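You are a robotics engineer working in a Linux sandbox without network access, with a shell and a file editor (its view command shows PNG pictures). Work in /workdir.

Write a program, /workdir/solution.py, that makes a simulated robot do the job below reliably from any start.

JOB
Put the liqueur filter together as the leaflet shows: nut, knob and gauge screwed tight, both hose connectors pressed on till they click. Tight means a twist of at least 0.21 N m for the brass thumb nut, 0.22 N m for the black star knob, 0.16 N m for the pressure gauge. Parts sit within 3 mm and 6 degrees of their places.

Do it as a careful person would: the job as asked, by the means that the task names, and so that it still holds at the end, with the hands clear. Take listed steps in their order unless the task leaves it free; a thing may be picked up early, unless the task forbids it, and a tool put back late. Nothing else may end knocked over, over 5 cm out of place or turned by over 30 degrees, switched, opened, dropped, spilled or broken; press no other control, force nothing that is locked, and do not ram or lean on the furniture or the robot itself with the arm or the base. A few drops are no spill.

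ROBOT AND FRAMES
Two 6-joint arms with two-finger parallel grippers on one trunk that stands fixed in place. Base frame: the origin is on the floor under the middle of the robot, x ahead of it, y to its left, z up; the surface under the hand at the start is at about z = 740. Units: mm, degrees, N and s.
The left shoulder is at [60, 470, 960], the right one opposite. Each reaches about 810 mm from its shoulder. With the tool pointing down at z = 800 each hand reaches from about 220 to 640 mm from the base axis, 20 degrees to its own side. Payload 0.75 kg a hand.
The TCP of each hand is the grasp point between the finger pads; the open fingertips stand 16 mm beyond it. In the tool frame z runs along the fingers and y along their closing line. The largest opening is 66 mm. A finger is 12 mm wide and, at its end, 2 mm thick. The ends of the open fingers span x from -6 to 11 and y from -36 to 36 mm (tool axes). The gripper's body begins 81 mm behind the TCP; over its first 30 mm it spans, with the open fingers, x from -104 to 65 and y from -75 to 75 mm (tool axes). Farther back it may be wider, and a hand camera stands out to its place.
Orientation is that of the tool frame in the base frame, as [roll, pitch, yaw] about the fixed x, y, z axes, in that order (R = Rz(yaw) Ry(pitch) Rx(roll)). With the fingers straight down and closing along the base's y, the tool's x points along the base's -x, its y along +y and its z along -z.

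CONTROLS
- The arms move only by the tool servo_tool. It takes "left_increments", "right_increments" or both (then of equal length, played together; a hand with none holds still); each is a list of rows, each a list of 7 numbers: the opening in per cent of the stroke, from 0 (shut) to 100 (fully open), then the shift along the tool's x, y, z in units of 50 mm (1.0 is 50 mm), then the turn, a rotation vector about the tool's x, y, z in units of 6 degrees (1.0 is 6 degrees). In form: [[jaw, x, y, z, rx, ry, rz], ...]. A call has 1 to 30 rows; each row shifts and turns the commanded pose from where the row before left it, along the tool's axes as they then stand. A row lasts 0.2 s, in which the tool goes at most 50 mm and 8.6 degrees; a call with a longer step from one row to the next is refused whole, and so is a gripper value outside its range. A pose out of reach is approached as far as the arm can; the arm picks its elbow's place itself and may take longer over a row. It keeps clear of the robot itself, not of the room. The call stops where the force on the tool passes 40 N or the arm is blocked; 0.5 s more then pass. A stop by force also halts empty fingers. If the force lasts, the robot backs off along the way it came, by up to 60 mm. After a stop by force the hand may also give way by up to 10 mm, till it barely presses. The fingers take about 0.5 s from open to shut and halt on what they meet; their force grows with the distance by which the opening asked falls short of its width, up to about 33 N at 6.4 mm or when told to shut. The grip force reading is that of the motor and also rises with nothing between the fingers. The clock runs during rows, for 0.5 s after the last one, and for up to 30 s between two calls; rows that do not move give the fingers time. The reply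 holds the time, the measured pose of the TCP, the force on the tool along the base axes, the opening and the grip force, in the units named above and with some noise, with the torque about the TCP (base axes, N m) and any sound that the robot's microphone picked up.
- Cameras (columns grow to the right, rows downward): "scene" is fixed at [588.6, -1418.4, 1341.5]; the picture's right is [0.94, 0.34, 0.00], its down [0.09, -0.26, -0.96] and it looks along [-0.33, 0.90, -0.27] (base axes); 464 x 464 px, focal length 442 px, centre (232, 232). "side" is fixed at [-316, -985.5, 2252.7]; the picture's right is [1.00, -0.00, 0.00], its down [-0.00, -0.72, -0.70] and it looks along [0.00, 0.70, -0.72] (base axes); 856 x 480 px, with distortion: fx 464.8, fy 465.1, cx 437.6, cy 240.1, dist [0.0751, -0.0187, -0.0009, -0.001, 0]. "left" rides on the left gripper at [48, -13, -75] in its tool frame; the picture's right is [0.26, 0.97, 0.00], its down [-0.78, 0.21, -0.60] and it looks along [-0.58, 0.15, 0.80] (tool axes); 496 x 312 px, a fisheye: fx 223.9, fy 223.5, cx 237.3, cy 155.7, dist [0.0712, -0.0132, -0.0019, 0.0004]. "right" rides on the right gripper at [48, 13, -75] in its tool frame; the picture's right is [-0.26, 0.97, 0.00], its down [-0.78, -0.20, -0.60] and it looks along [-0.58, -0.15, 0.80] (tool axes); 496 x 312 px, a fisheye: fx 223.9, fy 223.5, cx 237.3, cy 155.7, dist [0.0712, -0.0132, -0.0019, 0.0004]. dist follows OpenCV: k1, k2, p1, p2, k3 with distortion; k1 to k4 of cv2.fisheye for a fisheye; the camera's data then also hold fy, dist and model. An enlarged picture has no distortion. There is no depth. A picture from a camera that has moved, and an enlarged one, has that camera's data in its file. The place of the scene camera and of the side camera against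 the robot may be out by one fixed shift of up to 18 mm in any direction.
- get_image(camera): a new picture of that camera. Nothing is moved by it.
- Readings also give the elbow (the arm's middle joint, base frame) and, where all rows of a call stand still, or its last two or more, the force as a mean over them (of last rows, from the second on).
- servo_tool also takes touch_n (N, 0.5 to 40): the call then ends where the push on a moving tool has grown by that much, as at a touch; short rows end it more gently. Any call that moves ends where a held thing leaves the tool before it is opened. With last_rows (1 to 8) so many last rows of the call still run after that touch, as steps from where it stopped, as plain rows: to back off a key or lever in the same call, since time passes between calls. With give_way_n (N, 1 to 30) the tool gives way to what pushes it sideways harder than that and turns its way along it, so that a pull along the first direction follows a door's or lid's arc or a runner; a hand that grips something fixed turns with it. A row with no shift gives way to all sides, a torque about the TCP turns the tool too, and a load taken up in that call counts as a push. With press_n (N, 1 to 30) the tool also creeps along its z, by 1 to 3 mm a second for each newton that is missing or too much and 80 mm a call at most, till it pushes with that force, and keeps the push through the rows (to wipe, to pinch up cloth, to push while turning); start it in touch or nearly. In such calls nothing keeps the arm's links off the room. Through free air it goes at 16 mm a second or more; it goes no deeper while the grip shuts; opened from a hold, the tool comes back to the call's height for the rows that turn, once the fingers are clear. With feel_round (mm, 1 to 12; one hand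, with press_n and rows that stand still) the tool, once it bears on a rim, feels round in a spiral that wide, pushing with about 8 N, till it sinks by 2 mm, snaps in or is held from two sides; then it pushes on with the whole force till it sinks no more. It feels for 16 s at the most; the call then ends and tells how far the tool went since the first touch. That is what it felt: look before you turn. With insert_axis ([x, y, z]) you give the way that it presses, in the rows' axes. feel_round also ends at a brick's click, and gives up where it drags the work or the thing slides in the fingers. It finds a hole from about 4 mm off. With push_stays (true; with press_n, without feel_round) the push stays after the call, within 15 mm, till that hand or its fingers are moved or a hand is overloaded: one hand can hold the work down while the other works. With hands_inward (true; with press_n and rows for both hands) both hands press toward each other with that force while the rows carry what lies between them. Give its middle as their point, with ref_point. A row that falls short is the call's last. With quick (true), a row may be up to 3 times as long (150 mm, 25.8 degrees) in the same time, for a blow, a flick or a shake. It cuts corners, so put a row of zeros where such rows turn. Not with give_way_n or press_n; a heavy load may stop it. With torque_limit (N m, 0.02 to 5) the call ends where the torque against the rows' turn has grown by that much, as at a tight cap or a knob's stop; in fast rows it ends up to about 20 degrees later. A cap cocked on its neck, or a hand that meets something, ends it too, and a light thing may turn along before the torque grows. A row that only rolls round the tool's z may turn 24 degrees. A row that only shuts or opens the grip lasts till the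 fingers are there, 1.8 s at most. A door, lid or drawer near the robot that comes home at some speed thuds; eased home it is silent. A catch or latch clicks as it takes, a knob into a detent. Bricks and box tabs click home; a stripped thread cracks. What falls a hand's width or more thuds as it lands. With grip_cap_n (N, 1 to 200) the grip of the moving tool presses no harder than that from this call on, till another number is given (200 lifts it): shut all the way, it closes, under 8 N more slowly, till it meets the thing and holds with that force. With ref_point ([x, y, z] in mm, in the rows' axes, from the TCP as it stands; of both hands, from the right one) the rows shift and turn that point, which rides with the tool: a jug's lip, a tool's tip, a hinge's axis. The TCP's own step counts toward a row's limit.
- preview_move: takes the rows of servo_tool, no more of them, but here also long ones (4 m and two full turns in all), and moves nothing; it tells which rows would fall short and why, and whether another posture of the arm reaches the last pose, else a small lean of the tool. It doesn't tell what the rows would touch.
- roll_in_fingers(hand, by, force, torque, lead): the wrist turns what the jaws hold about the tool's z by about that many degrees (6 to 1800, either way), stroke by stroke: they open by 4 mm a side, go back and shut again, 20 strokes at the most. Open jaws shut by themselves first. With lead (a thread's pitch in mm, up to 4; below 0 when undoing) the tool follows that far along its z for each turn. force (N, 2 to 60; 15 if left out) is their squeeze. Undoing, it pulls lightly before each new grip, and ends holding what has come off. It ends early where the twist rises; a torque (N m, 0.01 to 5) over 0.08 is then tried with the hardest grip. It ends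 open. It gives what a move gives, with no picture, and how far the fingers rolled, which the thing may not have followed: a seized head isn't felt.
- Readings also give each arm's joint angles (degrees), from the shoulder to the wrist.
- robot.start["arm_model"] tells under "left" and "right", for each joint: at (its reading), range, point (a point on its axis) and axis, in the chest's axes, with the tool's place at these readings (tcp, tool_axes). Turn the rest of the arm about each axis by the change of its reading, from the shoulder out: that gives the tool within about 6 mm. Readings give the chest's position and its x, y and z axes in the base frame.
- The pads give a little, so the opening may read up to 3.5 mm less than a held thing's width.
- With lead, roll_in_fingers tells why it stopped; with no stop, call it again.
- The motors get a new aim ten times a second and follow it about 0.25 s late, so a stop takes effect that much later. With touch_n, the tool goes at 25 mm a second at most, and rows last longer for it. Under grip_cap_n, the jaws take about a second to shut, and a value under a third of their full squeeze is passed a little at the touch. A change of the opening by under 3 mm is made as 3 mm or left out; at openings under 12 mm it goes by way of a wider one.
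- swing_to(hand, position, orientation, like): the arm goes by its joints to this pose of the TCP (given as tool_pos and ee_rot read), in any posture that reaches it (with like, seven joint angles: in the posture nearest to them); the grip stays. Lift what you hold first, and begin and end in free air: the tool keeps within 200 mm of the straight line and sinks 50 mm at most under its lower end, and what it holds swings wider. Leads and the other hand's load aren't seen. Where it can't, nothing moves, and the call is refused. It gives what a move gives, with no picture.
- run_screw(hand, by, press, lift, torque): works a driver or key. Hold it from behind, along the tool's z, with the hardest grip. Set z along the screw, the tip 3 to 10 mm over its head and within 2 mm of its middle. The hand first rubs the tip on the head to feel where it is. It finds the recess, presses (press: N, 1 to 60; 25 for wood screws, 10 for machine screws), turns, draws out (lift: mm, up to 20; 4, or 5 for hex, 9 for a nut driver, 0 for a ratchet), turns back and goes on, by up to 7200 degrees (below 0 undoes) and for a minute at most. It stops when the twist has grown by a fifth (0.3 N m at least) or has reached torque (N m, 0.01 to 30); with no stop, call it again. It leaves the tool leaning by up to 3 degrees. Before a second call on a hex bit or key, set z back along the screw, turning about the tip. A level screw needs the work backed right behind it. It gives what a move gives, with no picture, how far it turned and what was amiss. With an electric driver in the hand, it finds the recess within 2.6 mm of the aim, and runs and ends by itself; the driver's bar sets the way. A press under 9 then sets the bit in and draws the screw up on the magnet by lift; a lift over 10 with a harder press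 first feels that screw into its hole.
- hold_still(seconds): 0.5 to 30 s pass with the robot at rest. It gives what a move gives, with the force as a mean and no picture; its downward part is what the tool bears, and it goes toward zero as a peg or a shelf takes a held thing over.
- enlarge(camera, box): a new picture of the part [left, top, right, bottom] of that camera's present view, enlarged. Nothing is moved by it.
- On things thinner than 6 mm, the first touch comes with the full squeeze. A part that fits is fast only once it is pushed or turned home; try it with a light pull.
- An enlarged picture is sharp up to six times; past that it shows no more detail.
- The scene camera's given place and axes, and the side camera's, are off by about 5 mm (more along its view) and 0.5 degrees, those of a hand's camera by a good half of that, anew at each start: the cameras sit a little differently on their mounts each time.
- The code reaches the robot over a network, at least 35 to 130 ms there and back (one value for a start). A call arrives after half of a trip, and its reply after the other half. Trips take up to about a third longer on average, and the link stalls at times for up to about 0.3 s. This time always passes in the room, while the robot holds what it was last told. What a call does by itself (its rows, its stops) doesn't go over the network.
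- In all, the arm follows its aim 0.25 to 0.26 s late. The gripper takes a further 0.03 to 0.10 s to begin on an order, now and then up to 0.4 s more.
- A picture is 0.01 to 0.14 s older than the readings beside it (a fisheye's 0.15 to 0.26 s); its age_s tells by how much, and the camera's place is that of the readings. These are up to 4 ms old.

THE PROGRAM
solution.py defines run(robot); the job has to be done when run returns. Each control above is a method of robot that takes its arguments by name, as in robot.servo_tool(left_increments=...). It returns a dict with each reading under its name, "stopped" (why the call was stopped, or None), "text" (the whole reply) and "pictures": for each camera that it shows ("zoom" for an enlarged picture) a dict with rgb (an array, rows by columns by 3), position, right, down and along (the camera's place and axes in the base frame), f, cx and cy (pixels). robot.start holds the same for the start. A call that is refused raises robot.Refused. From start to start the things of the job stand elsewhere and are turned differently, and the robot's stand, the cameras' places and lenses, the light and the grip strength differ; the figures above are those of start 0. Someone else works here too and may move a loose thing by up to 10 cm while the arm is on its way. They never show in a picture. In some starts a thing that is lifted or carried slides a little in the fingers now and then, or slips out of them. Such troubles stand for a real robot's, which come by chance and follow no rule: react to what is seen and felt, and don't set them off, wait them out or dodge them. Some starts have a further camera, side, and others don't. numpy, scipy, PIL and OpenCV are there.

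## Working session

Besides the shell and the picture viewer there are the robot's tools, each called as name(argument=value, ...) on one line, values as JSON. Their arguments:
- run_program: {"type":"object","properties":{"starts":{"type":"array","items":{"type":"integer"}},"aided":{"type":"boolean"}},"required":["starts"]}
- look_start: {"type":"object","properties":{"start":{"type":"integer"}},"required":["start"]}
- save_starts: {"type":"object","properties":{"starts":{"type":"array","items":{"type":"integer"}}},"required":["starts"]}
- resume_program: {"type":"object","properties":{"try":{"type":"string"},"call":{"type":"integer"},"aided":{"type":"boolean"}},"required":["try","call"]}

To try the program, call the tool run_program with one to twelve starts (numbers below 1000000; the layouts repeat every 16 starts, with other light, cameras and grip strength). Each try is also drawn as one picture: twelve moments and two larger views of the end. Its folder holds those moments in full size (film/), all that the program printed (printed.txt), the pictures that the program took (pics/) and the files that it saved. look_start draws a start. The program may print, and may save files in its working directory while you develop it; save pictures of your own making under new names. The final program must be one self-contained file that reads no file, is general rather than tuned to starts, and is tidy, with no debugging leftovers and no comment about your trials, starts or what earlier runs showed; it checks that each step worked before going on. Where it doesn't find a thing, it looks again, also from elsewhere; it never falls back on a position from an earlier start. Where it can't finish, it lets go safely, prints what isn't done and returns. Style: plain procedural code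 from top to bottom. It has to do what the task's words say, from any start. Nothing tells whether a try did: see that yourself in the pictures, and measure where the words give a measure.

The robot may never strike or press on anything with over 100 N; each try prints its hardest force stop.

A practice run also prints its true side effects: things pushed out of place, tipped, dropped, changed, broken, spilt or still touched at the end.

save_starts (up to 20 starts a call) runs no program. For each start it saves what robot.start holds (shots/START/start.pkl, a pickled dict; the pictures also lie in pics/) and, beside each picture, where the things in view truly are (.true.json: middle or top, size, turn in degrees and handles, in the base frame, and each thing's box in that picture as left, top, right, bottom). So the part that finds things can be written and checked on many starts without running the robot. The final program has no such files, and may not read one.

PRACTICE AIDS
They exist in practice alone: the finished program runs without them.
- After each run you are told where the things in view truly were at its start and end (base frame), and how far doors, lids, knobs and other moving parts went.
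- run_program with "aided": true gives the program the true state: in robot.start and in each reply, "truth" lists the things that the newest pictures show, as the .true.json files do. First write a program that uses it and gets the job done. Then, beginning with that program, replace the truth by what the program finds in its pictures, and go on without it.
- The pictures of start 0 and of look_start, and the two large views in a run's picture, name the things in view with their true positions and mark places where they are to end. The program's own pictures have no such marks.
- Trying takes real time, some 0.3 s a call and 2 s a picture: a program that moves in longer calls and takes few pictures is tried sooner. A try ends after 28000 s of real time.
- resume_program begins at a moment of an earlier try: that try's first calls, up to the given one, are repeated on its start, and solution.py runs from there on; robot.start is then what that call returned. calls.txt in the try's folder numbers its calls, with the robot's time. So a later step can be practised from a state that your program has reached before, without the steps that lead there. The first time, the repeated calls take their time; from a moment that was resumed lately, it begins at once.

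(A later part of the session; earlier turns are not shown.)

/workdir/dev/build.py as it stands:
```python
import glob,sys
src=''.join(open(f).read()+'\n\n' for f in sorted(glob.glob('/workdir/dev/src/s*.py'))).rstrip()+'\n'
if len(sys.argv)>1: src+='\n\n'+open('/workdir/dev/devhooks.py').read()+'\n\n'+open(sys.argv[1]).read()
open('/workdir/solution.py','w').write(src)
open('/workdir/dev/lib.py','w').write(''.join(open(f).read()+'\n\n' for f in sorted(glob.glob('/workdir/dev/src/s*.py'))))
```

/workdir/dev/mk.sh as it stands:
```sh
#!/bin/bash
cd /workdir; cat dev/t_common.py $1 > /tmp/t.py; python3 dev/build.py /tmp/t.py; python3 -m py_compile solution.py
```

```bash
cd /workdir/dev; cat src/s5_parts.py src/s6_plan.py
```

```text
# ---------------------------------------------------------------- the loose parts

BOARD, LOOK, LET_GO = 9.0, 65.0, 9.0
BOARDS = [((125, 120), []), ((125, 85), [(x, y) for x in (-82, 82) for y in (-40, 40)])]


def lathe(rims, walls, solids):
    """A round part's edges: rims (z, radius), walls (z0, z1, r0, r1) and solids (z0, z1, radius)."""
    return shape_of([(0, 0, *rim) for rim in rims], [(0, 0, *wall) for wall in walls], (), [(0, 0, *s) for s in solids])


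def knob_shape():
    shape = lathe((), (), [(5.9, 17.8, 17.1), (17.8, 20.8, 14.4)])
    lobes = 1 + 0.05 * np.cos(np.radians(36 * np.arange(60)))
    rims = [circle(r * lobes, z, 60) for z, r in ((5.9, 18.05), (17.8, 18.0), (20.8, 15.2))]
    shape.points = np.vstack(rims)
    shape.tangents = np.vstack([unit(np.roll(rim, -1, 0) - np.roll(rim, 1, 0)) for rim in rims])
    return shape


def washer_skin(height, inner, outer):
    faces = [(z, inner + share * (outer - inner), facing, None) for z, facing in ((height, 90), (0, -90)) for share in (0.3, 0.75)]
    return faces + [(height / 2, outer, 0, None)]


# bulk: round sections (z0, z1, radius). skin: rings (z, radius, upward slant of the normal, colour if not the part's own).
# signs: patches of colour that give it away (colour, height over the table, radius, z in the part).
# holds: (z, width, offset from the axis, least and most lean, cost). drops: by how much it may be let go above its place.
# regrip: z and width of the hold by which it is screwed or pressed home. tight: the twist that it needs.
RING = Bag(name="ring", shape=lathe([(7.5, 29.6), (8, 24.3), (0.5, 23.65)], [], []), bulk=[(0, 8, 30)],
           skin=washer_skin(8, 24, 30), signs=[(None, 12, 30, 4)], two_sided=True, drops=range(6, 17, 2),
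           holds=[(z, 6, side * 27, 0, 50, cost) for z, cost in ((6.5, 0), (8.0, 1), (9.5, 4)) for side in (1, -1)])
DISC = Bag(name="disc", shape=lathe([(9.7, 21.8), (0.3, 21.8), (10, 6.45)], [(1, 9, 21.85, 21.85)], [(0, 9.7, 21.75)]), bulk=[(0, 10, 22)],
           skin=washer_skin(10, 6.4, 22), signs=[(None, 15, 22, 7)], two_sided=True, drops=range(2, 71, 6),
           holds=[(6.5, 44, 0, 0, 50, 0), (8.0, 44, 0, 0, 50, 0.5), (9.5, 44, 0, 0, 50, 2)])
NUT = Bag(name="nut", shape=lathe([(13, 15.6), (13, 6.3), (0.7, 16)], [(1, 12, 16, 16)], [(0, 12.8, 15.7)]), bulk=[(0, 13, 16)],
          skin=washer_skin(13, 6.4, 16), signs=[(None, 17, 16, 9)], two_sided=True, drops=(4,),
          holds=[(7.5, 32, 0, 0, 50, 0), (10.0, 32, 0, 0, 50, 0.5)], regrip=(10.0, 32), tight=0.21)
BELL = Bag(name="bell", shape=lathe([(110.5, 14), (110.55, 3.6), (95.3, 14), (92.95, 28.55), (90, 28.6), (4.5, 28.65), (0, 28.5)],
                                    [(96, 110, 14, 14), (5, 89, 28.5, 28.5)], [(90, 110.5, 14), (90, 92.95, 28.55)]),
           bulk=[(0, 93, 28.6), (93, 111, 14)],
           skin=[(111, 10, 90, "steel"), (107, 14, 0, "steel"), (100, 14, 0, "steel"), (94, 19, 75, "steel"), (92, 26, 60, "steel")]
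           + [(z, 28.6, 0, "glass") for z in (16, 36, 56, 76)] + [(2.5, 28.6, 0, "steel")],
           signs=[("steel", 104, 28, 96), ("glass", 34, 32, 48)], two_sided=False, drops=(0,),
           holds=[(105.5, 28, 0, 0, 60, 0.5), (62.0, 57, 0, 55, 135, 3)])
KNOB = Bag(name="knob", shape=knob_shape(), bulk=[(0, 6, 13), (6, 21, 19)],
           skin=[(21, 6, 90, None), (21, 14, 80, None), (16, 18, 0, None), (8, 18, 0, None), (5.7, 16, -90, None), (0, 8, -90, "brass")],
           signs=[(None, 22, 18, 14)], two_sided=False, drops=(3,),
           holds=[(12.0, 35.5, 0, 0, 135, 0), (15.0, 35.5, 0, 0, 50, 0.5)], regrip=(14.0, 36.5), tight=0.22)
GAUGE = Bag(name="gauge", shape=lathe([(31.8, 17.75), (31.1, 19.45), (15.5, 19.9), (0, 9.9)], [(15.5, 30, 19.85, 19.85), (0, 15, 9.9, 9.9)],
                                      [(15.5, 31.1, 19.6), (0, 15.5, 9.9)]), bulk=[(0, 15, 10), (15, 32, 20)],
            skin=[(32, 9, 90, "steel"), (32, 16.5, 90, "steel"), (32, 18, 90, "steel"), (25, 20, 5, "steel"), (3, 10, -25, "brass"), (9, 10, -35, "brass")],
            signs=[("white", 36, 19, 30), ("brass", 24, 10, 6)], two_sided=False, drops=(2,),
            holds=[(23.0, 40, 0, 0, 135, 0), (27.0, 40, 0, 0, 60, 0.5)], regrip=(24.0, 40), tight=0.16)
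PLUG = Bag(name="plug", shape=lathe([(0, 10.9), (0, 7.1), (22, 8), (45, 4.0), (45, 2.9)],
                                    [(0, 19, 10.9, 10.9), (19, 22, 10.9, 8), (24, 31, 5.3, 4.1), (31, 38, 5.3, 4.1), (38, 45, 5.3, 4.1)],
                                    [(0, 19, 10.9), (19, 22, 8), (22, 45, 4.1)]), bulk=[(0, 20, 11), (20, 45, 5)],
           skin=[(2, 10.9, 0, None), (10, 10.9, 0, None), (17, 10.9, 0, None), (21, 8.5, 60, None)] + [(z, 4, 0, "steel") for z in (28, 35, 42)],
           signs=[(None, 18, 12, 10)], two_sided=False, drops=(0,),
           holds=[(11.0, 22, 0, 0, 135, 0), (14.0, 22, 0, 0, 65, 0.5)], regrip=(28.0, 10))


def list_parts():
    """The parts in the leaflet's order, each with its place on the base and the height from which it goes on."""
    rows = [("red seal ring", RING, "coral", (0, 0, PLATE + 2), ROD_TOP + 12)]
    for k, colour in enumerate(("sky", "brown", "sky", "yellow", "sky", "white", "sky")):
        name = "blue spacer disc" if colour == "sky" else colour + " filter pad"
        rows.append((name, DISC, colour, (0, 0, BOSS + 10 * k), ROD_TOP + 12))
    rows += [("brass thumb nut", NUT, "brass", (0, 0, BOSS + 70), ROD_TOP + 12),
             ("clear filter bell", BELL, "steel", (0, 0, PLATE + 10), ROD_TOP + 12),
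             ("black star knob", KNOB, "black", (0, 0, PLATE + 121), ROD_TOP + 12),
             ("pressure gauge", GAUGE, "white", (*STUD, PLATE + 2), PLATE + 35)]
    rows += [(colour + " hose connector", PLUG, colour, (*NIPPLE[colour], PLATE + 2), PLATE + 35) for colour in NIPPLE]
    return [Bag(name=name, kind=kind, colour=colour, place=np.array(place, float), hover=hover, T=None, near=None, fitted=False, shunned=[])
            for name, kind, colour, place, hover in rows]
# ---------------------------------------------------------------- room to move

def surface(bulk):
    """Points all over a stack of round sections (z0, z1, radius)."""
    rings = [circle(r, z, 3 + r) for z0, z1, r in bulk for z in np.linspace(z0, z1, int(2 + (z1 - z0) / 7))]
    return np.vstack(rings + [circle(r / 2, z1, 5) for _, z1, r in bulk if r > 9])


def flat_blocks():
    """The boards and the base's plate, each as its pose, half length, half width and height."""
    return [(board.T, *board.half, BOARD) for board in S.boards] + ([] if S.base is None else [(S.base, 90, 57.5, PLATE)])


def surroundings(without=None):
    """What the hands have to keep off: points on the parts and on the pins and pegs, and blocks."""
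    points = [carry(part.T, surface(part.kind.bulk)) for part in S.parts if part is not without and part.T is not None]
    points += [carry(board.T, surface([(BOARD, BOARD + 9, 3.5)]) + [x, y, 0]) for board in S.boards for x, y in board.pegs]
    blocks = flat_blocks() + [(upright([-40, 0, TABLE]), 225, 580, 105)]
    if any(part.T is None and part.kind is BELL for part in S.parts):
        blocks.append((upright([450, 0, TABLE]), 260, 900, ROD_TOP + 5))
    if S.base is not None:
        blocks += [(S.base @ pose(about_z(way), 0), 21.3, 8.8, BOSS) for way in range(0, 180, 45)]
        points.append(carry(S.base, surface([(BOSS, SHOULDER, 4.8), (SHOULDER, ROD_TOP, 2.7)])))
        points += [carry(S.base, surface([(PLATE + 4, PLATE + 12, 4.7)]) + [x, y, 0]) for x, y in (STUD, *NIPPLE.values())]
    return Bag(points=np.vstack(points + [np.zeros((0, 3))]), blocks=blocks)


def outside(*overs):
    """Distance from a box, given by how far a point lies beyond each pair of its faces."""
    return np.sqrt(sum(np.maximum(over, 0) ** 2 for over in overs)) + np.minimum(np.maximum.reduce(overs), 0)


def off_hand(arm, p, inner, outer):
    """Distance of points (tool frame) from the hand, with the fingers anywhere between two openings."""
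    x, y, z = p[..., 0], abs(p[..., 1]), p[..., 2]
    back = 16 - z
    finger = outside(abs(back - 48) - 48, 0.94 * (abs(x - 2) - np.clip(6 + 0.365 * back, 6, 30)),
                     np.maximum(inner / 2 - y, 0.96 * (y - outer / 2 - np.clip(2.5 + 0.28 * back, 2.5, 22))))
    rail = outside(abs(x) - 21, y - 75, abs(z + 94) - 13)
    wrist = outside(abs(x + 10) - 45, y - 35, abs(z + 175) - 70)
    camera = length(p - np.float32([53, -14.5 * arm.side, -82])) - 12.5
    stalk = outside(abs(x - 35) - 15, y - 18, abs(z + 92) - 6)
    dummy = outside(abs(0.906 * (x + 87.4) - 0.423 * (z + 115)) - 21, y - 21, abs(0.423 * (x + 87.4) + 0.906 * (z + 115)) - 12)
    return np.minimum.reduce([finger, rail, wrist, camera, stalk, dummy])


def hand_points(arm, inner, outer):
    """Points along the hand's edges."""
    points = [[2 + a * min(6 + 0.365 * back, 30), b * y, 16 - back] for back in (0, 4, 9, 15, 24, 40, 63)
              for y in (inner / 2, outer / 2 + 2.5 + 0.28 * back) for a in (1, -1) for b in (1, -1)]
    points += [[x, y, z] for x in (21, -21) for y in (-75, -38, 0, 38, 75) for z in (-81, -107)]
    points += [[x, y, z] for x, z in ((-101.5, -96), (-111.5, -117), (35, -150), (35, -235), (-45, -235)) for y in (-21, 21)]
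    return np.vstack([points, [53, -14.5 * arm.side, -82] + 12.5 * unit([[1, 0, 0], [1, 0, 0.5], [1, 0, 1], [0.5, 0, 1], [0, 0, 1]])])


def off_blocks(room, p):
    high, short = p[..., 2] - TABLE, np.interp(p[..., 1], GRID[0, :, 1], S.back) - 6 - p[..., 0]
    gaps = [high, outside(short, high - 92), np.maximum(short, 0.45 * high + 0.9 * short), 740 - p[..., 0]]
    for T, half_x, half_y, top in room.blocks:
        local = (p - T[:3, 3]) @ T[:3, :3]
        gaps.append(outside(abs(local[..., 0]) - half_x, abs(local[..., 1]) - half_y, local[..., 2] - top))
    return np.minimum.reduce(gaps)


def clearance(arm, room, poses, inner, outer):
    """The least gap around the hand at each pose. Fingertips may come closer to a flat top than the rest."""
    edges = hand_points(arm, inner, outer)
    gaps = (off_blocks(room, carry(poses, edges)) + np.clip(edges[:, 2] / 8 + 1, -4, 3)).min(-1)
    centres = backed(poses, 70)[:, :3, 3]
    low, high = centres.min(0) - 150, centres.max(0) + 150
    near = room.points[((room.points > low) & (room.points < high)).all(1)]
    if len(near):
        gaps = np.minimum(gaps, off_hand(arm, carry(inverse(poses), near).astype(np.float32), inner, outer).min(-1))
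    return gaps


def path_cost(arm, room, path, inner, outer, least=4.0):
    """Rates several candidate paths at once; path holds one stack of poses for each of their stations."""
    joints = joints_for(arm, np.array(path))
    cost = strain(joints).max(0) + np.where(np.ptp(joints, axis=0)[:, 3:].max(1) > 60, np.inf, 0)
    gaps = np.full(len(cost), np.inf)
    for poses in path:
        live = np.isfinite(cost) & (gaps >= least)
        if live.any():
            gaps[live] = np.minimum(gaps[live], clearance(arm, room, poses[live], inner, outer))
    return np.where(gaps >= least, cost + (np.maximum(11 - gaps, 0) / 4.5) ** 2, np.inf)


def load_clearance(room, kind, poses):
    """The least gap around a carried part at each of its poses."""
    gaps = off_blocks(room, carry(poses, surface(kind.bulk))).min(-1)
    if len(room.points):
        local = carry(inverse(poses), room.points)
        for z0, z1, r in kind.bulk:
            gaps = np.minimum(gaps, outside(length(local[..., :2]) - r, abs(local[..., 2] - (z0 + z1) / 2) - (z1 - z0) / 2).min(-1))
    return gaps


def travel(arm, goal, **options):
    """Goes to a pose in free air by the joints, arching as high over the things on the table as is needed."""
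    room, start, end = surroundings(arm.held), arm.q, joints_for(arm, goal)
    share = np.linspace(0, 1, 201)[:, None]
    best = None
    for lift in (0, 4, 8, 13, 19, 26, 34):
        ramp = min(0.3, lift / (2 * lift + abs(end - start)[:3].max() + 1e-6)) + 1e-6
        path = (start + (end - start) * np.clip((share - 0.7 * ramp) / (1 - 1.4 * ramp), 0, 1)
                + lift * np.clip(np.minimum(share, 1 - share) / ramp, 0, 1) * [0, -1, 0.55, 0, 0.3, 0])
        path = np.clip(path, np.minimum(JOINT_LOW, np.minimum(start, end)), np.maximum(JOINT_HIGH, np.maximum(start, end)))
        poses = forward(arm, path[::4] + arm.fix[:6])
        gaps = clearance(arm, room, poses, arm.width, arm.width)
        if arm.held:
            gaps = np.minimum(gaps, load_clearance(room, arm.held.kind, poses @ arm.G))
        away = [length(poses[:, :3, 3] - poses[k, :3, 3]) for k in (0, -1)]
        spare = (gaps - np.minimum(25, np.minimum(gaps[0] + 0.1 * away[0], gaps[-1] + 0.1 * away[1]) - 4)).min()
        if best is None or spare > best[0]:
            best = spare, path
        if spare >= 0:
            break
    if best[0] < -15:
        raise Trouble("no free way was found for the arm")
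    poses, joints, last = forward(arm, best[1]), [], arm.read
    for k in range(1, len(poses)):
        far, wide = gap(last, poses[k + 1]) if k + 1 < len(poses) else (99, 99)
        if far > (30 if arm.held else 38) or wide > 7:
            joints.append(best[1][k])
            last = poses[k]
    return follow(arm, joints, 45.0, **options)


def park(arm):
    goal = pose(pointing(0, 5), [290, 500 * arm.side, 1010])
    if gap(tool(arm), goal)[0] > 40:
        travel(arm, goal, rest=0)


def take_turn(arm):
    """Gets the other hand out of the way."""
    S.busy = other(arm)
    park(other(arm))
    S.busy = arm


# ---------------------------------------------------------------- choosing grips

HEADINGS = np.arange(0.0, 360.0, 7.5)
DETOUR = 8.0


def grip_at(arm, z, width, lean, aside=0.0, ahead=2.0, cost=0.0):
    """A way to hold a part. G is the part's pose in the tool's frame."""
    R = pointing(0, lean)
    return Bag(arm=arm, G=inverse(pose(R, [0, 0, z] - R @ [ahead, aside * arm.side, 12])), lean=lean, z=z, width=width, cost=cost)


def grips(kind):
    """Ways to hold a part, best first. A camera that looks along a part's axis can't tell its tilt."""
    found = []
    for arm in S.arms:
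        for z, width, aside, least, most, cost in kind.holds:
            for lean in np.arange(-most, most + 1, 5.0):
                blind = 0 if kind in (RING, DISC) else 2.5 * np.exp(-((lean + 38) / 25) ** 2)
                if least <= abs(lean) and (abs(lean) < 70 or lean % 15 == 0):
                    found.append(grip_at(arm, z, width, lean, aside, cost=cost + blind + 0.01 * np.clip(lean, 0, 50)))
    return sorted(found, key=lambda grip: grip.cost + abs(grip.lean) / 10)


def around(T, G, headings=HEADINGS):
    """Tool poses that hold a round part at T, from all sides."""
    return T @ pose(about_z(headings), 0) @ inverse(G)


def best_way(grip, room, poses, stations, openings):
    """The best of several tool poses, each with a path through the stations. Upright and level hands are preferred.

    openings lists by how much the fingers open beyond the part, with the least gap allowed and a cost."""
    tilt = 180 - tilt_of(poses)
    cost = np.where((tilt < 92) & (abs(poses[:, 2, 1]) < 0.6), (tilt / 31) ** 2 + (poses[:, 2, 1] / 0.25) ** 2, np.inf)
    poses, cost, best = poses[np.isfinite(cost)], cost[np.isfinite(cost)], None
    for play, least, extra in openings:
        if len(poses) and (best is None or best.cost > cost.min() + extra + 2):
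            opening = min(grip.width + play, STROKE)
            total = path_cost(grip.arm, room, stations(poses), grip.width - 2, opening, least) + cost + extra
            if total.min() < (best.cost if best else np.inf):
                best = Bag(T=poses[total.argmin()], cost=total.min(), opening=opening)
    return best


def way_to_take(part, T, grip, room):
    headings = (60 * np.arange(6)[:, None] + [-8, 0, 8]).ravel() if part.kind is KNOB else HEADINGS
    return best_way(grip, room, around(T, grip.G, headings), lambda poses: [backed(poses, back) for back in (0, 12, 30, LOOK)]
                    + [shifted(poses, up * UP) for up in (20, 55)], ((20, 4, 0), (12, 3, 1.5), (7, 0.5, 4)))


def way_to_put(T, rise, grip, G, room, least=4.0):
    """The best way to lower a held part to T from that far above, let go of it and come back up."""
    return best_way(grip, room, around(T, G), lambda poses: [shifted(poses, up * UP) for up in np.linspace(0, rise, int(2 + rise / 14))],
                    [(LET_GO, least, 0)])


def way_to_fit(part, grip, G, room, least=4.0):
    """As way_to_put, at the part's place on the base; a part on the rod may be let go above its place."""
    x, y, z = part.place
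    best = None
    for drop in part.kind.drops:
        if drop == part.kind.drops[0] or z + drop < SHOULDER - 14:
            way = way_to_put(S.base @ upright([x, y, z + drop]), part.hover - z - drop, grip, G, room, least)
            if way and (best is None or way.cost + drop / 25 < best.cost):
                best = Bag(T=way.T, cost=way.cost + drop / 25, drop=drop)
            elif best:
                break
    return best


def turning_arc(arm, room, T, G, width, least, elbow):
    """The longest run of headings over which the hand can turn a part at T, that far off other things, its elbow that much bent."""
    headings = np.arange(0.0, 360.0, 3.0)
    poses = around(T, G, headings)
    cost = path_cost(arm, room, [poses, shifted(poses, -2 * UP), shifted(poses, 15 * UP)], width - 2, width + LET_GO, least)
    q = joints_for(arm, poses)
    linked = np.isfinite(cost + np.roll(cost, 1)) & (abs(q - np.roll(q, 1, 0)).max(1) < 12) & (q[:, 2] > elbow)
    best, run = (0, 0), 0
    for k in range(2 * len(headings)):
        run = min(run + 1, len(headings) - 1) if linked[k % len(headings)] else 0
        best = max(best, (run, k))
    return 3.0 * best[1] - 3.0 * best[0], 3.0 * best[1]


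def cheapest(options, *legs):
    """The grip for which all legs together cost least, with the way for each leg."""
    best = None
    for grip in options:
        ways, cost = [], grip.cost
        for leg in legs:
            if cost < (best.cost if best else np.inf):
                ways.append(leg(grip))
                cost += ways[-1].cost if ways[-1] else np.inf
        if cost < (best.cost if best else np.inf):
            best = Bag(grip=grip, ways=ways, cost=cost, stop=None)
    return best


def remembered(leg):
    known = {}
    return lambda grip: known[id(grip)] if id(grip) in known else known.setdefault(id(grip), leg(grip))


def free_spots(room, radius):
    """Flat, open places on the table or a board, the handiest for both arms first."""
    spots = GRID[::3, ::3].reshape(-1, 3).copy()
    space = CELL * cv2.distanceTransform(np.pad(np.uint8(S.bare), 1), cv2.DIST_L2, 5)[1:-1:3, 1:-1:3].ravel() - 10
    for T, half_x, half_y, top in flat_blocks():
        local = abs(carry(inverse(T), spots))
        beyond = outside(local[:, 0] - half_x, local[:, 1] - half_y)
        if top == BOARD:
            spots[beyond < 0, 2] += BOARD
            beyond = np.where(abs(beyond) > radius + 6, 40 + abs(beyond), 0)
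        space = np.minimum(space, beyond)
    space = np.minimum(space, length(spots[:, None, :2] - room.points[::4, :2]).min(1))
    reach = np.max([length(spots[:, :2] - arm.shoulder[:2]) for arm in S.arms], axis=0)
    cost = np.where((space > radius + 16) & (spots[:, 0] > 260) & (reach < 950), reach - 2 * np.minimum(space - radius, 60), np.inf)
    chosen = []
    for k in np.argsort(cost):
        if np.isfinite(cost[k]) and len(chosen) < 8 and all(length(spots[k] - spot) > 75 for spot in chosen):
            chosen.append(spots[k])
    return chosen


def stops_for(part, room):
    """Poses in which a part may be put down to be taken anew: standing, or if it doesn't stand now, lying any way round."""
    radius, height = max(r for _, _, r in part.kind.bulk), part.kind.bulk[-1][1]
    stops = [[upright(spot)] for spot in free_spots(room, radius)]
    if part.T[2, 2] < 0.5 and not part.kind.two_sided:
        stops += [[pose(about_z(way) @ about_y(90), spot + radius * UP) @ upright(-height / 2 * UP) for way in range(0, 360, 30)]
                  for spot in free_spots(room, max(radius, 0.45 * height))]
    return stops


def plan_carry(part):
    """How to take a part and where to bring it: to its place, or to a spot from where another grip gets it there."""
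    room, options = surroundings(part), grips(part.kind)
    take = remembered(lambda grip: way_to_take(part, part.T, grip, room))
    fit_on = remembered(lambda grip: way_to_fit(part, grip, grip.G, room))
    for grip in options:
        grip.cost += 3 * part.shunned.count((grip.arm.name, grip.lean))
    best = cheapest(options, take, fit_on)
    if best and best.cost < DETOUR + 4:
        return best
    fallback, tried = None, 0
    for stops in stops_for(part, room):
        if tried >= 3:
            break
        worked = False
        for stop in stops:
            second = cheapest([grip for grip in options if abs(grip.lean) <= 90], lambda grip: way_to_take(part, stop, grip, room), fit_on)
            first = (second or not fallback) and cheapest(options, take, lambda grip: way_to_put(stop, 40, grip, grip.G, room))
            if first:
                first.stop, first.cost = stop, first.cost + (second.cost if second else np.inf) + DETOUR
                fallback, worked = fallback or first, worked or bool(second)
                if second and (not best or first.cost < best.cost):
                    best = first
        tried += worked
    if not (best or fallback):
        raise Trouble("no way was found to take it and bring it to its place")
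    return best or fallback
```

```bash
cd /workdir/dev; cat t_common.py t_full.py devhooks.py lg.sh
```

```text
def true_on_base(part):
    if not S.truth0: return
    T=peek(S.base[:3,3]+UP*80,110) or []; B=[t for t in T if t['name']=='filter base']; c=[t for t in T if t['name']==part.name]
    if B and c:
        M=inverse(base_pose(*B[0]['centre'][:2],B[0]['yaw'])); t=min(c,key=lambda t:length(carry(M,t['centre'])-part.place-UP*5))
        log('TRUE',part.name,(carry(M,t['centre'])-UP*part.kind.bulk[-1][1]/2).round(1),'tilt',t['tilt'],'yaw',t['yaw'],'base',B[0]['centre'],B[0]['yaw'])
    else: log('TRUE',part.name,'not seen')
def idx(part): return [p is part for p in S.parts].index(True)
def hook(name,after=None,before=None):
    G=globals(); f0=G[name]
    def w(*a,**k):
        if before: before(*a)
        r=f0(*a,**k)
        if after: after(r,*a)
        return r
    G[name]=w
def _ti(s,*a): Exception.__init__(s,*a); log('TROUBLE',*a,_chain())
Trouble.__init__=_ti
real_run=run
def hooks():
    trace()
    def done(r,part):
        true_on_base(part); k=idx(part); log('DONE',k,part.name,round(S.reply['t'])); S.next=k+1; save_state(str(k+1))
    hook('fit_in',done)
    def seen(T,arm,part,hs):
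        log('PIN',part.name,f'm{BEST[0]:.2f} s{BEST[1]:.2f}',None if T is None else ((carry(inverse(S.base),T[:3,3])-part.place).round(1),round(angle(T[:3,2],UP),1)),'' if T is None else err(part,T)); shot('pin',part.kind.shape,T)
    hook('see_on_pin',seen)
    hook('put_on',lambda r,arm,site:(log('PUT',r,round(height(arm,site),1),'drop',site.drop),true_on_base(arm.held)))
    hook('plan_turning',lambda p,part:log('TURN',p.grip.arm.name,p.grip.lean,p.first,p.last))
    def tw(r,grip):
        extra=''; arm=grip.arm
        if S.truth0 and 'tighten' in _chain()+_sys._getframe(2).f_code.co_name:
            part=S.parts[S.next]; T=peek(S.base[:3,3]+UP*80,110) or []; c=[t for t in T if t['name']==part.name]; B=[t for t in T if t['name']=='filter base']
            if c and B: extra='yaw %.0f z %.0f base %.0f'%(c[0]['yaw'],c[0]['centre'][2],B[0]['yaw'])
        log('TWIST %.2f'%r,'q6 %.2f'%(-arm.torque@arm.read[:3,2]),'hand %.1f'%bearing((tool(arm)@grip.G)[:3,0]),'T',arm.torque,'F',arm.force,extra)
    hook('twist',tw)
    hook('tighten',lambda r,grip,run,need,idle:log('TIGHT',r,round(run),round(idle,2)))
    hook('find_again',lambda r,part,near:log('FOUND',part.name,middle_of(part).round(),part.T[:3,2].round(2)))
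    hook('nudge',lambda r,ring,side:(log('NUDGE',S.base[:3,:3].T@side),true_on_base(ring)))
    hook('deliver',lambda r,part:save_state('on%d'%idx(part)))
def _begin(robot,b=begin):
    b(Counted(robot)); S.fixed={k:{a:b for a,b in v.items() if a!='rgb'} for k,v in robot.start['pictures'].items()}
    S.truth0=robot.start.get('truth'); S.next=0
def full(robot):
    globals()['begin']=_begin
    def ready(r):
        log('SURVEY',S.reply['t'],[p.name for p in S.parts if p.T is None]); save_state('0'); hooks()
    hook('get_ready',ready)
    real_run(robot); log('END',S.reply['t'])
def resume(robot,path,upto=14):
    load_state(robot,path); hooks()
    for part in S.parts[S.next:upto]: persist(fit_in,take_stock,part)
    persist(stand_clear,lambda:None); log('END',S.reply['t'])
def run(robot): full(robot)
import pickle, time, os
np.set_printoptions(suppress=True, precision=2, linewidth=200)
def log(*a): print(*a, file=open('log.txt','a'))
def truth(name, reply=None):
    return [t for t in (reply or S.robot.start)['truth'] if t['name'] == name]
def slim(pic):
    return {k: (v.name if k == 'arm' else v) for k, v in vars(pic).items() if k not in ('soft', 'covered', 'tone')}
class Counted:
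    def __init__(s, robot, n=0): s.r, s.n, s.start = robot, n, robot.start
    def __getattr__(s, k):
        f = getattr(s.r, k)
        if k == 'Refused': return f
        def g(*a, **o):
            s.n += 1
            s.last = f(*a, **o)
            return s.last
        return g
def save_state(tag):
    d = {k: v for k, v in vars(S).items() if k not in ('robot', 'last')}
    pickle.dump((d, S.robot.n), open('state_%s.pkl' % tag, 'wb')); log('STATE', tag, 'call', S.robot.n)
def load_state(robot, path):
    d, n = pickle.load(open('/workdir/runs/' + path, 'rb')); vars(S).update(d); S.robot = Counted(robot, n)
    for p, q in zip(S.parts, list_parts()): p.kind, p.place, p.hover, p.shunned = q.kind, q.place, q.hover, []
KEPT = []
def keep(tag, pic, **more):
    n = len(KEPT); KEPT.append(tag)
    pickle.dump(dict(slim(pic), tag=tag, fix=pic.arm.fix.copy(), mount=pic.arm.mount, truth=S.reply.get('truth'), **more), open('k%03d_%s.pkl' % (n, tag), 'wb'))
    return pic
def say(tag, arm):
    r = S.reply
    log(tag, 'n', S.robot.n, 't', r['t'], 'stop', r['stopped'], 'pos', tool(arm)[:3, 3], 'F', arm.force, 'T', arm.torque, 'w', arm.width, 'g', r[arm.name + '_gripper_force'],
        {k: v for k, v in r.items() if not k.startswith(('left', 'right', 'chest')) and k not in ('t', 'stopped', 'text', 'pictures', 'truth', 'arm_model')} or '')
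def peek(point, half=60, cam='scene'):
    c = S.fixed[cam]; d = np.array(point, float) - c['position']; z = d @ c['along']
    u, v, h = c['cx'] + c['f'] * (d @ c['right']) / z, c['cy'] + c['f'] * (d @ c['down']) / z, max(c['f'] * half / z, 25)
    r = S.robot.enlarge(camera=cam, box=[int(u - h), int(v - h), int(u + h), int(v + h)])
    return r.get('truth')
import sys as _sys
def _chain():
    f=_sys._getframe(2); names=[]
    while f and len(names)<4:
        n=f.f_code.co_name
        if n not in ('follow','w','run','<module>','persist','_ti','full','resume','<lambda>'): names.append(n)
        if n=='run': break
        f=f.f_back
    return '<'.join(names[:3])
def truth_of(part,near):
    c=[t for t in (S.reply.get('truth') or []) if t['name']==part.name]
    return min(c,key=lambda t:length(t['centre']-near)) if c else None
def trace():
    G=globals(); s0=send
    def w(arm,aims,**o):
        try: r=s0(arm,aims,**o)
        except Trouble: log('SLIP',S.reply['stopped'],arm.width,S.reply.get('heard'),tool(arm)[:3,3].round()); raise
        R=S.reply; T=tool(arm)
        more={k:v for k,v in R.items() if not k.startswith(('left','right','chest')) and k not in ('t','stopped','text','pictures','truth','arm_model')}
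        loc=carry(inverse(S.base),(T@arm.G if arm.held else T)[:3,3]) if S.base is not None else T[:3,3]
        log(f"  {S.robot.n} {R['t']:.0f}s {arm.name[0]} {_chain()} r{len(aims)} {'P' if arm.held else 'T'}{loc.round(1)} F{arm.force.round(0)} Tz{arm.torque@T[:3,2]:.2f} w{arm.width}",(r or '').replace('stopped in ','')[:90],{k:v for k,v in more.items() if not k.startswith('stop')} or '')
        return r
    G['send']=w
    c0=closeup
    def c(arm,points,margin=6):
        p=c0(arm,points,margin); S.last=p; S.tr=S.robot.last.get('truth') or []; S.lastn=S.robot.n; return p
    G['closeup']=c
    def wrap_(name,after):
        f0=G[name]
        def w(*a,**k):
            r=f0(*a,**k); after(r,*a); return r
        G[name]=w
    def err(part,T):
        c=[t for t in S.tr if t['name']==part.name]; B=[t for t in S.tr if t['name']=='filter base']
        if not c: return ''
        t=min(c,key=lambda t:length(t['centre']-middle_of(part,T))); out=f"err{(middle_of(part,T)-t['centre']).round(1)} tilt {angle(T[:3,2],UP):.1f}/{t['tilt']}"
        if B: out+=f" true on base {carry(inverse(base_pose(*B[0]['centre'][:2],B[0]['yaw'])),t['centre']).round(1)}"
        return out
    def shot(tag,shape,T):
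        p=S.last; im=np.ascontiguousarray(np.clip(p.rgb*1.2,0,255).astype(np.uint8))
        if T is not None:
            for u in outline(p,shape,T)[1]: cv2.circle(im,(int((u[0]-.5)*16),int((u[1]-.5)*16)),12,(0,255,0),-1,cv2.LINE_AA,4)
        cv2.imwrite('o%04d_%s.jpg'%(S.lastn,tag),im[...,::-1])
        pickle.dump(dict(pic=dict(slim(p),rgb=cv2.imencode('.png',p.rgb)[1]),arm=dict(vars(p.arm),open_view=None,held=p.arm.held and S.parts.index(p.arm.held) if 0 else None),T=T,truth=S.tr,base=S.base,boards=S.boards,stack=S.stack,bell=S.bell_on,
            parts=[q.T for q in S.parts],held=[k for k,q in enumerate(S.parts) if q is p.arm.held]),open('o%04d_%s.p'%(S.lastn,tag),'wb'))
    G['shot']=shot; G['err']=err
    f0=fit_part; best=[0,0,0]
    def fp(*a):
        r=f0(*a)
        if best[2]!=S.robot.n: best[:]=0,0,S.robot.n
        if r.merit>best[0]: best[:2]=r.merit,r.score
        return r
    G['fit_part']=fp; G['BEST']=best
    def a1(r,arm,part): log(f'LOOK {part.name} m{best[0]:.2f} s{best[1]:.2f}', 'GONE' if r is None else f'moved{(middle_of(part,r)-middle_of(part)).round(1)} '+err(part,r)); shot('look',part.kind.shape,r)
    wrap_('look_closely',a1)
    def a2(r,arm): log(f'HAND {r} m{best[0]:.2f} s{best[1]:.2f} G{middle_of(arm.held,arm.G).round(1)} ax{arm.G[:3,2].round(3)}',err(arm.held,tool(arm)@arm.G)); shot('hand',arm.held.kind.shape,arm.G)
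    wrap_('look_in_hand',a2)
    def a3(r,arm):
        B=[t for t in S.tr if t['name']=='filter base']
        log('BASE',None if r is None else (r[:3,3].round(1),round(bearing(r[:,0]),1),r[:2,2].round(3)),B and (B[0]['centre'],B[0]['yaw'])); shot('base',base_shape(True,S.stack,S.bell_on),r)
    wrap_('sight_base',a3)
    def a4(r,part,*a): log(f"PLAN {part.name} {r.grip.arm.name} lean {r.grip.lean} z{r.grip.z} open {r.ways[0].opening} cost {r.cost:.1f} stop {None if r.stop is None else (r.stop[:3,3].round(),r.stop[:3,2].round(1))}")
    wrap_('plan_carry',a4)
JL=[]
def record():
    G=globals(); s0=send
    def w(arm,aims,**o):
        q0,a0=arm.q.copy(),backward(arm,arm.aim); r=s0(arm,aims,**o)
        JL.append(dict(arm=arm.name,q0=q0,a0=a0,aims=backward(arm,np.array(aims)),q=arm.q.copy(),stop=r,held=arm.held and arm.held.kind.name,t=S.reply['t'],F=arm.force,T=arm.torque,o=o,chain=_chain()))
        pickle.dump(JL,open('joints.pkl','wb')); return r
    G['send']=w
#!/bin/bash
# lg.sh run_start [pattern]  : headline lines of a log
grep -E "${2:-SURVEY|PLAN|PUT|TRUE|PIN|DONE|TROUBLE|SLIP|FOUND|TURN|TIGHT|GONE|END|heard}" /workdir/runs/$1/log.txt | cut -c1-${W:-190}
```

```bash
cd /workdir; dev/mk.sh dev/t_full.py; df -h /workdir | tail -1
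```

```text
/dev/vda        252G  8.9G   73G  11% /
```

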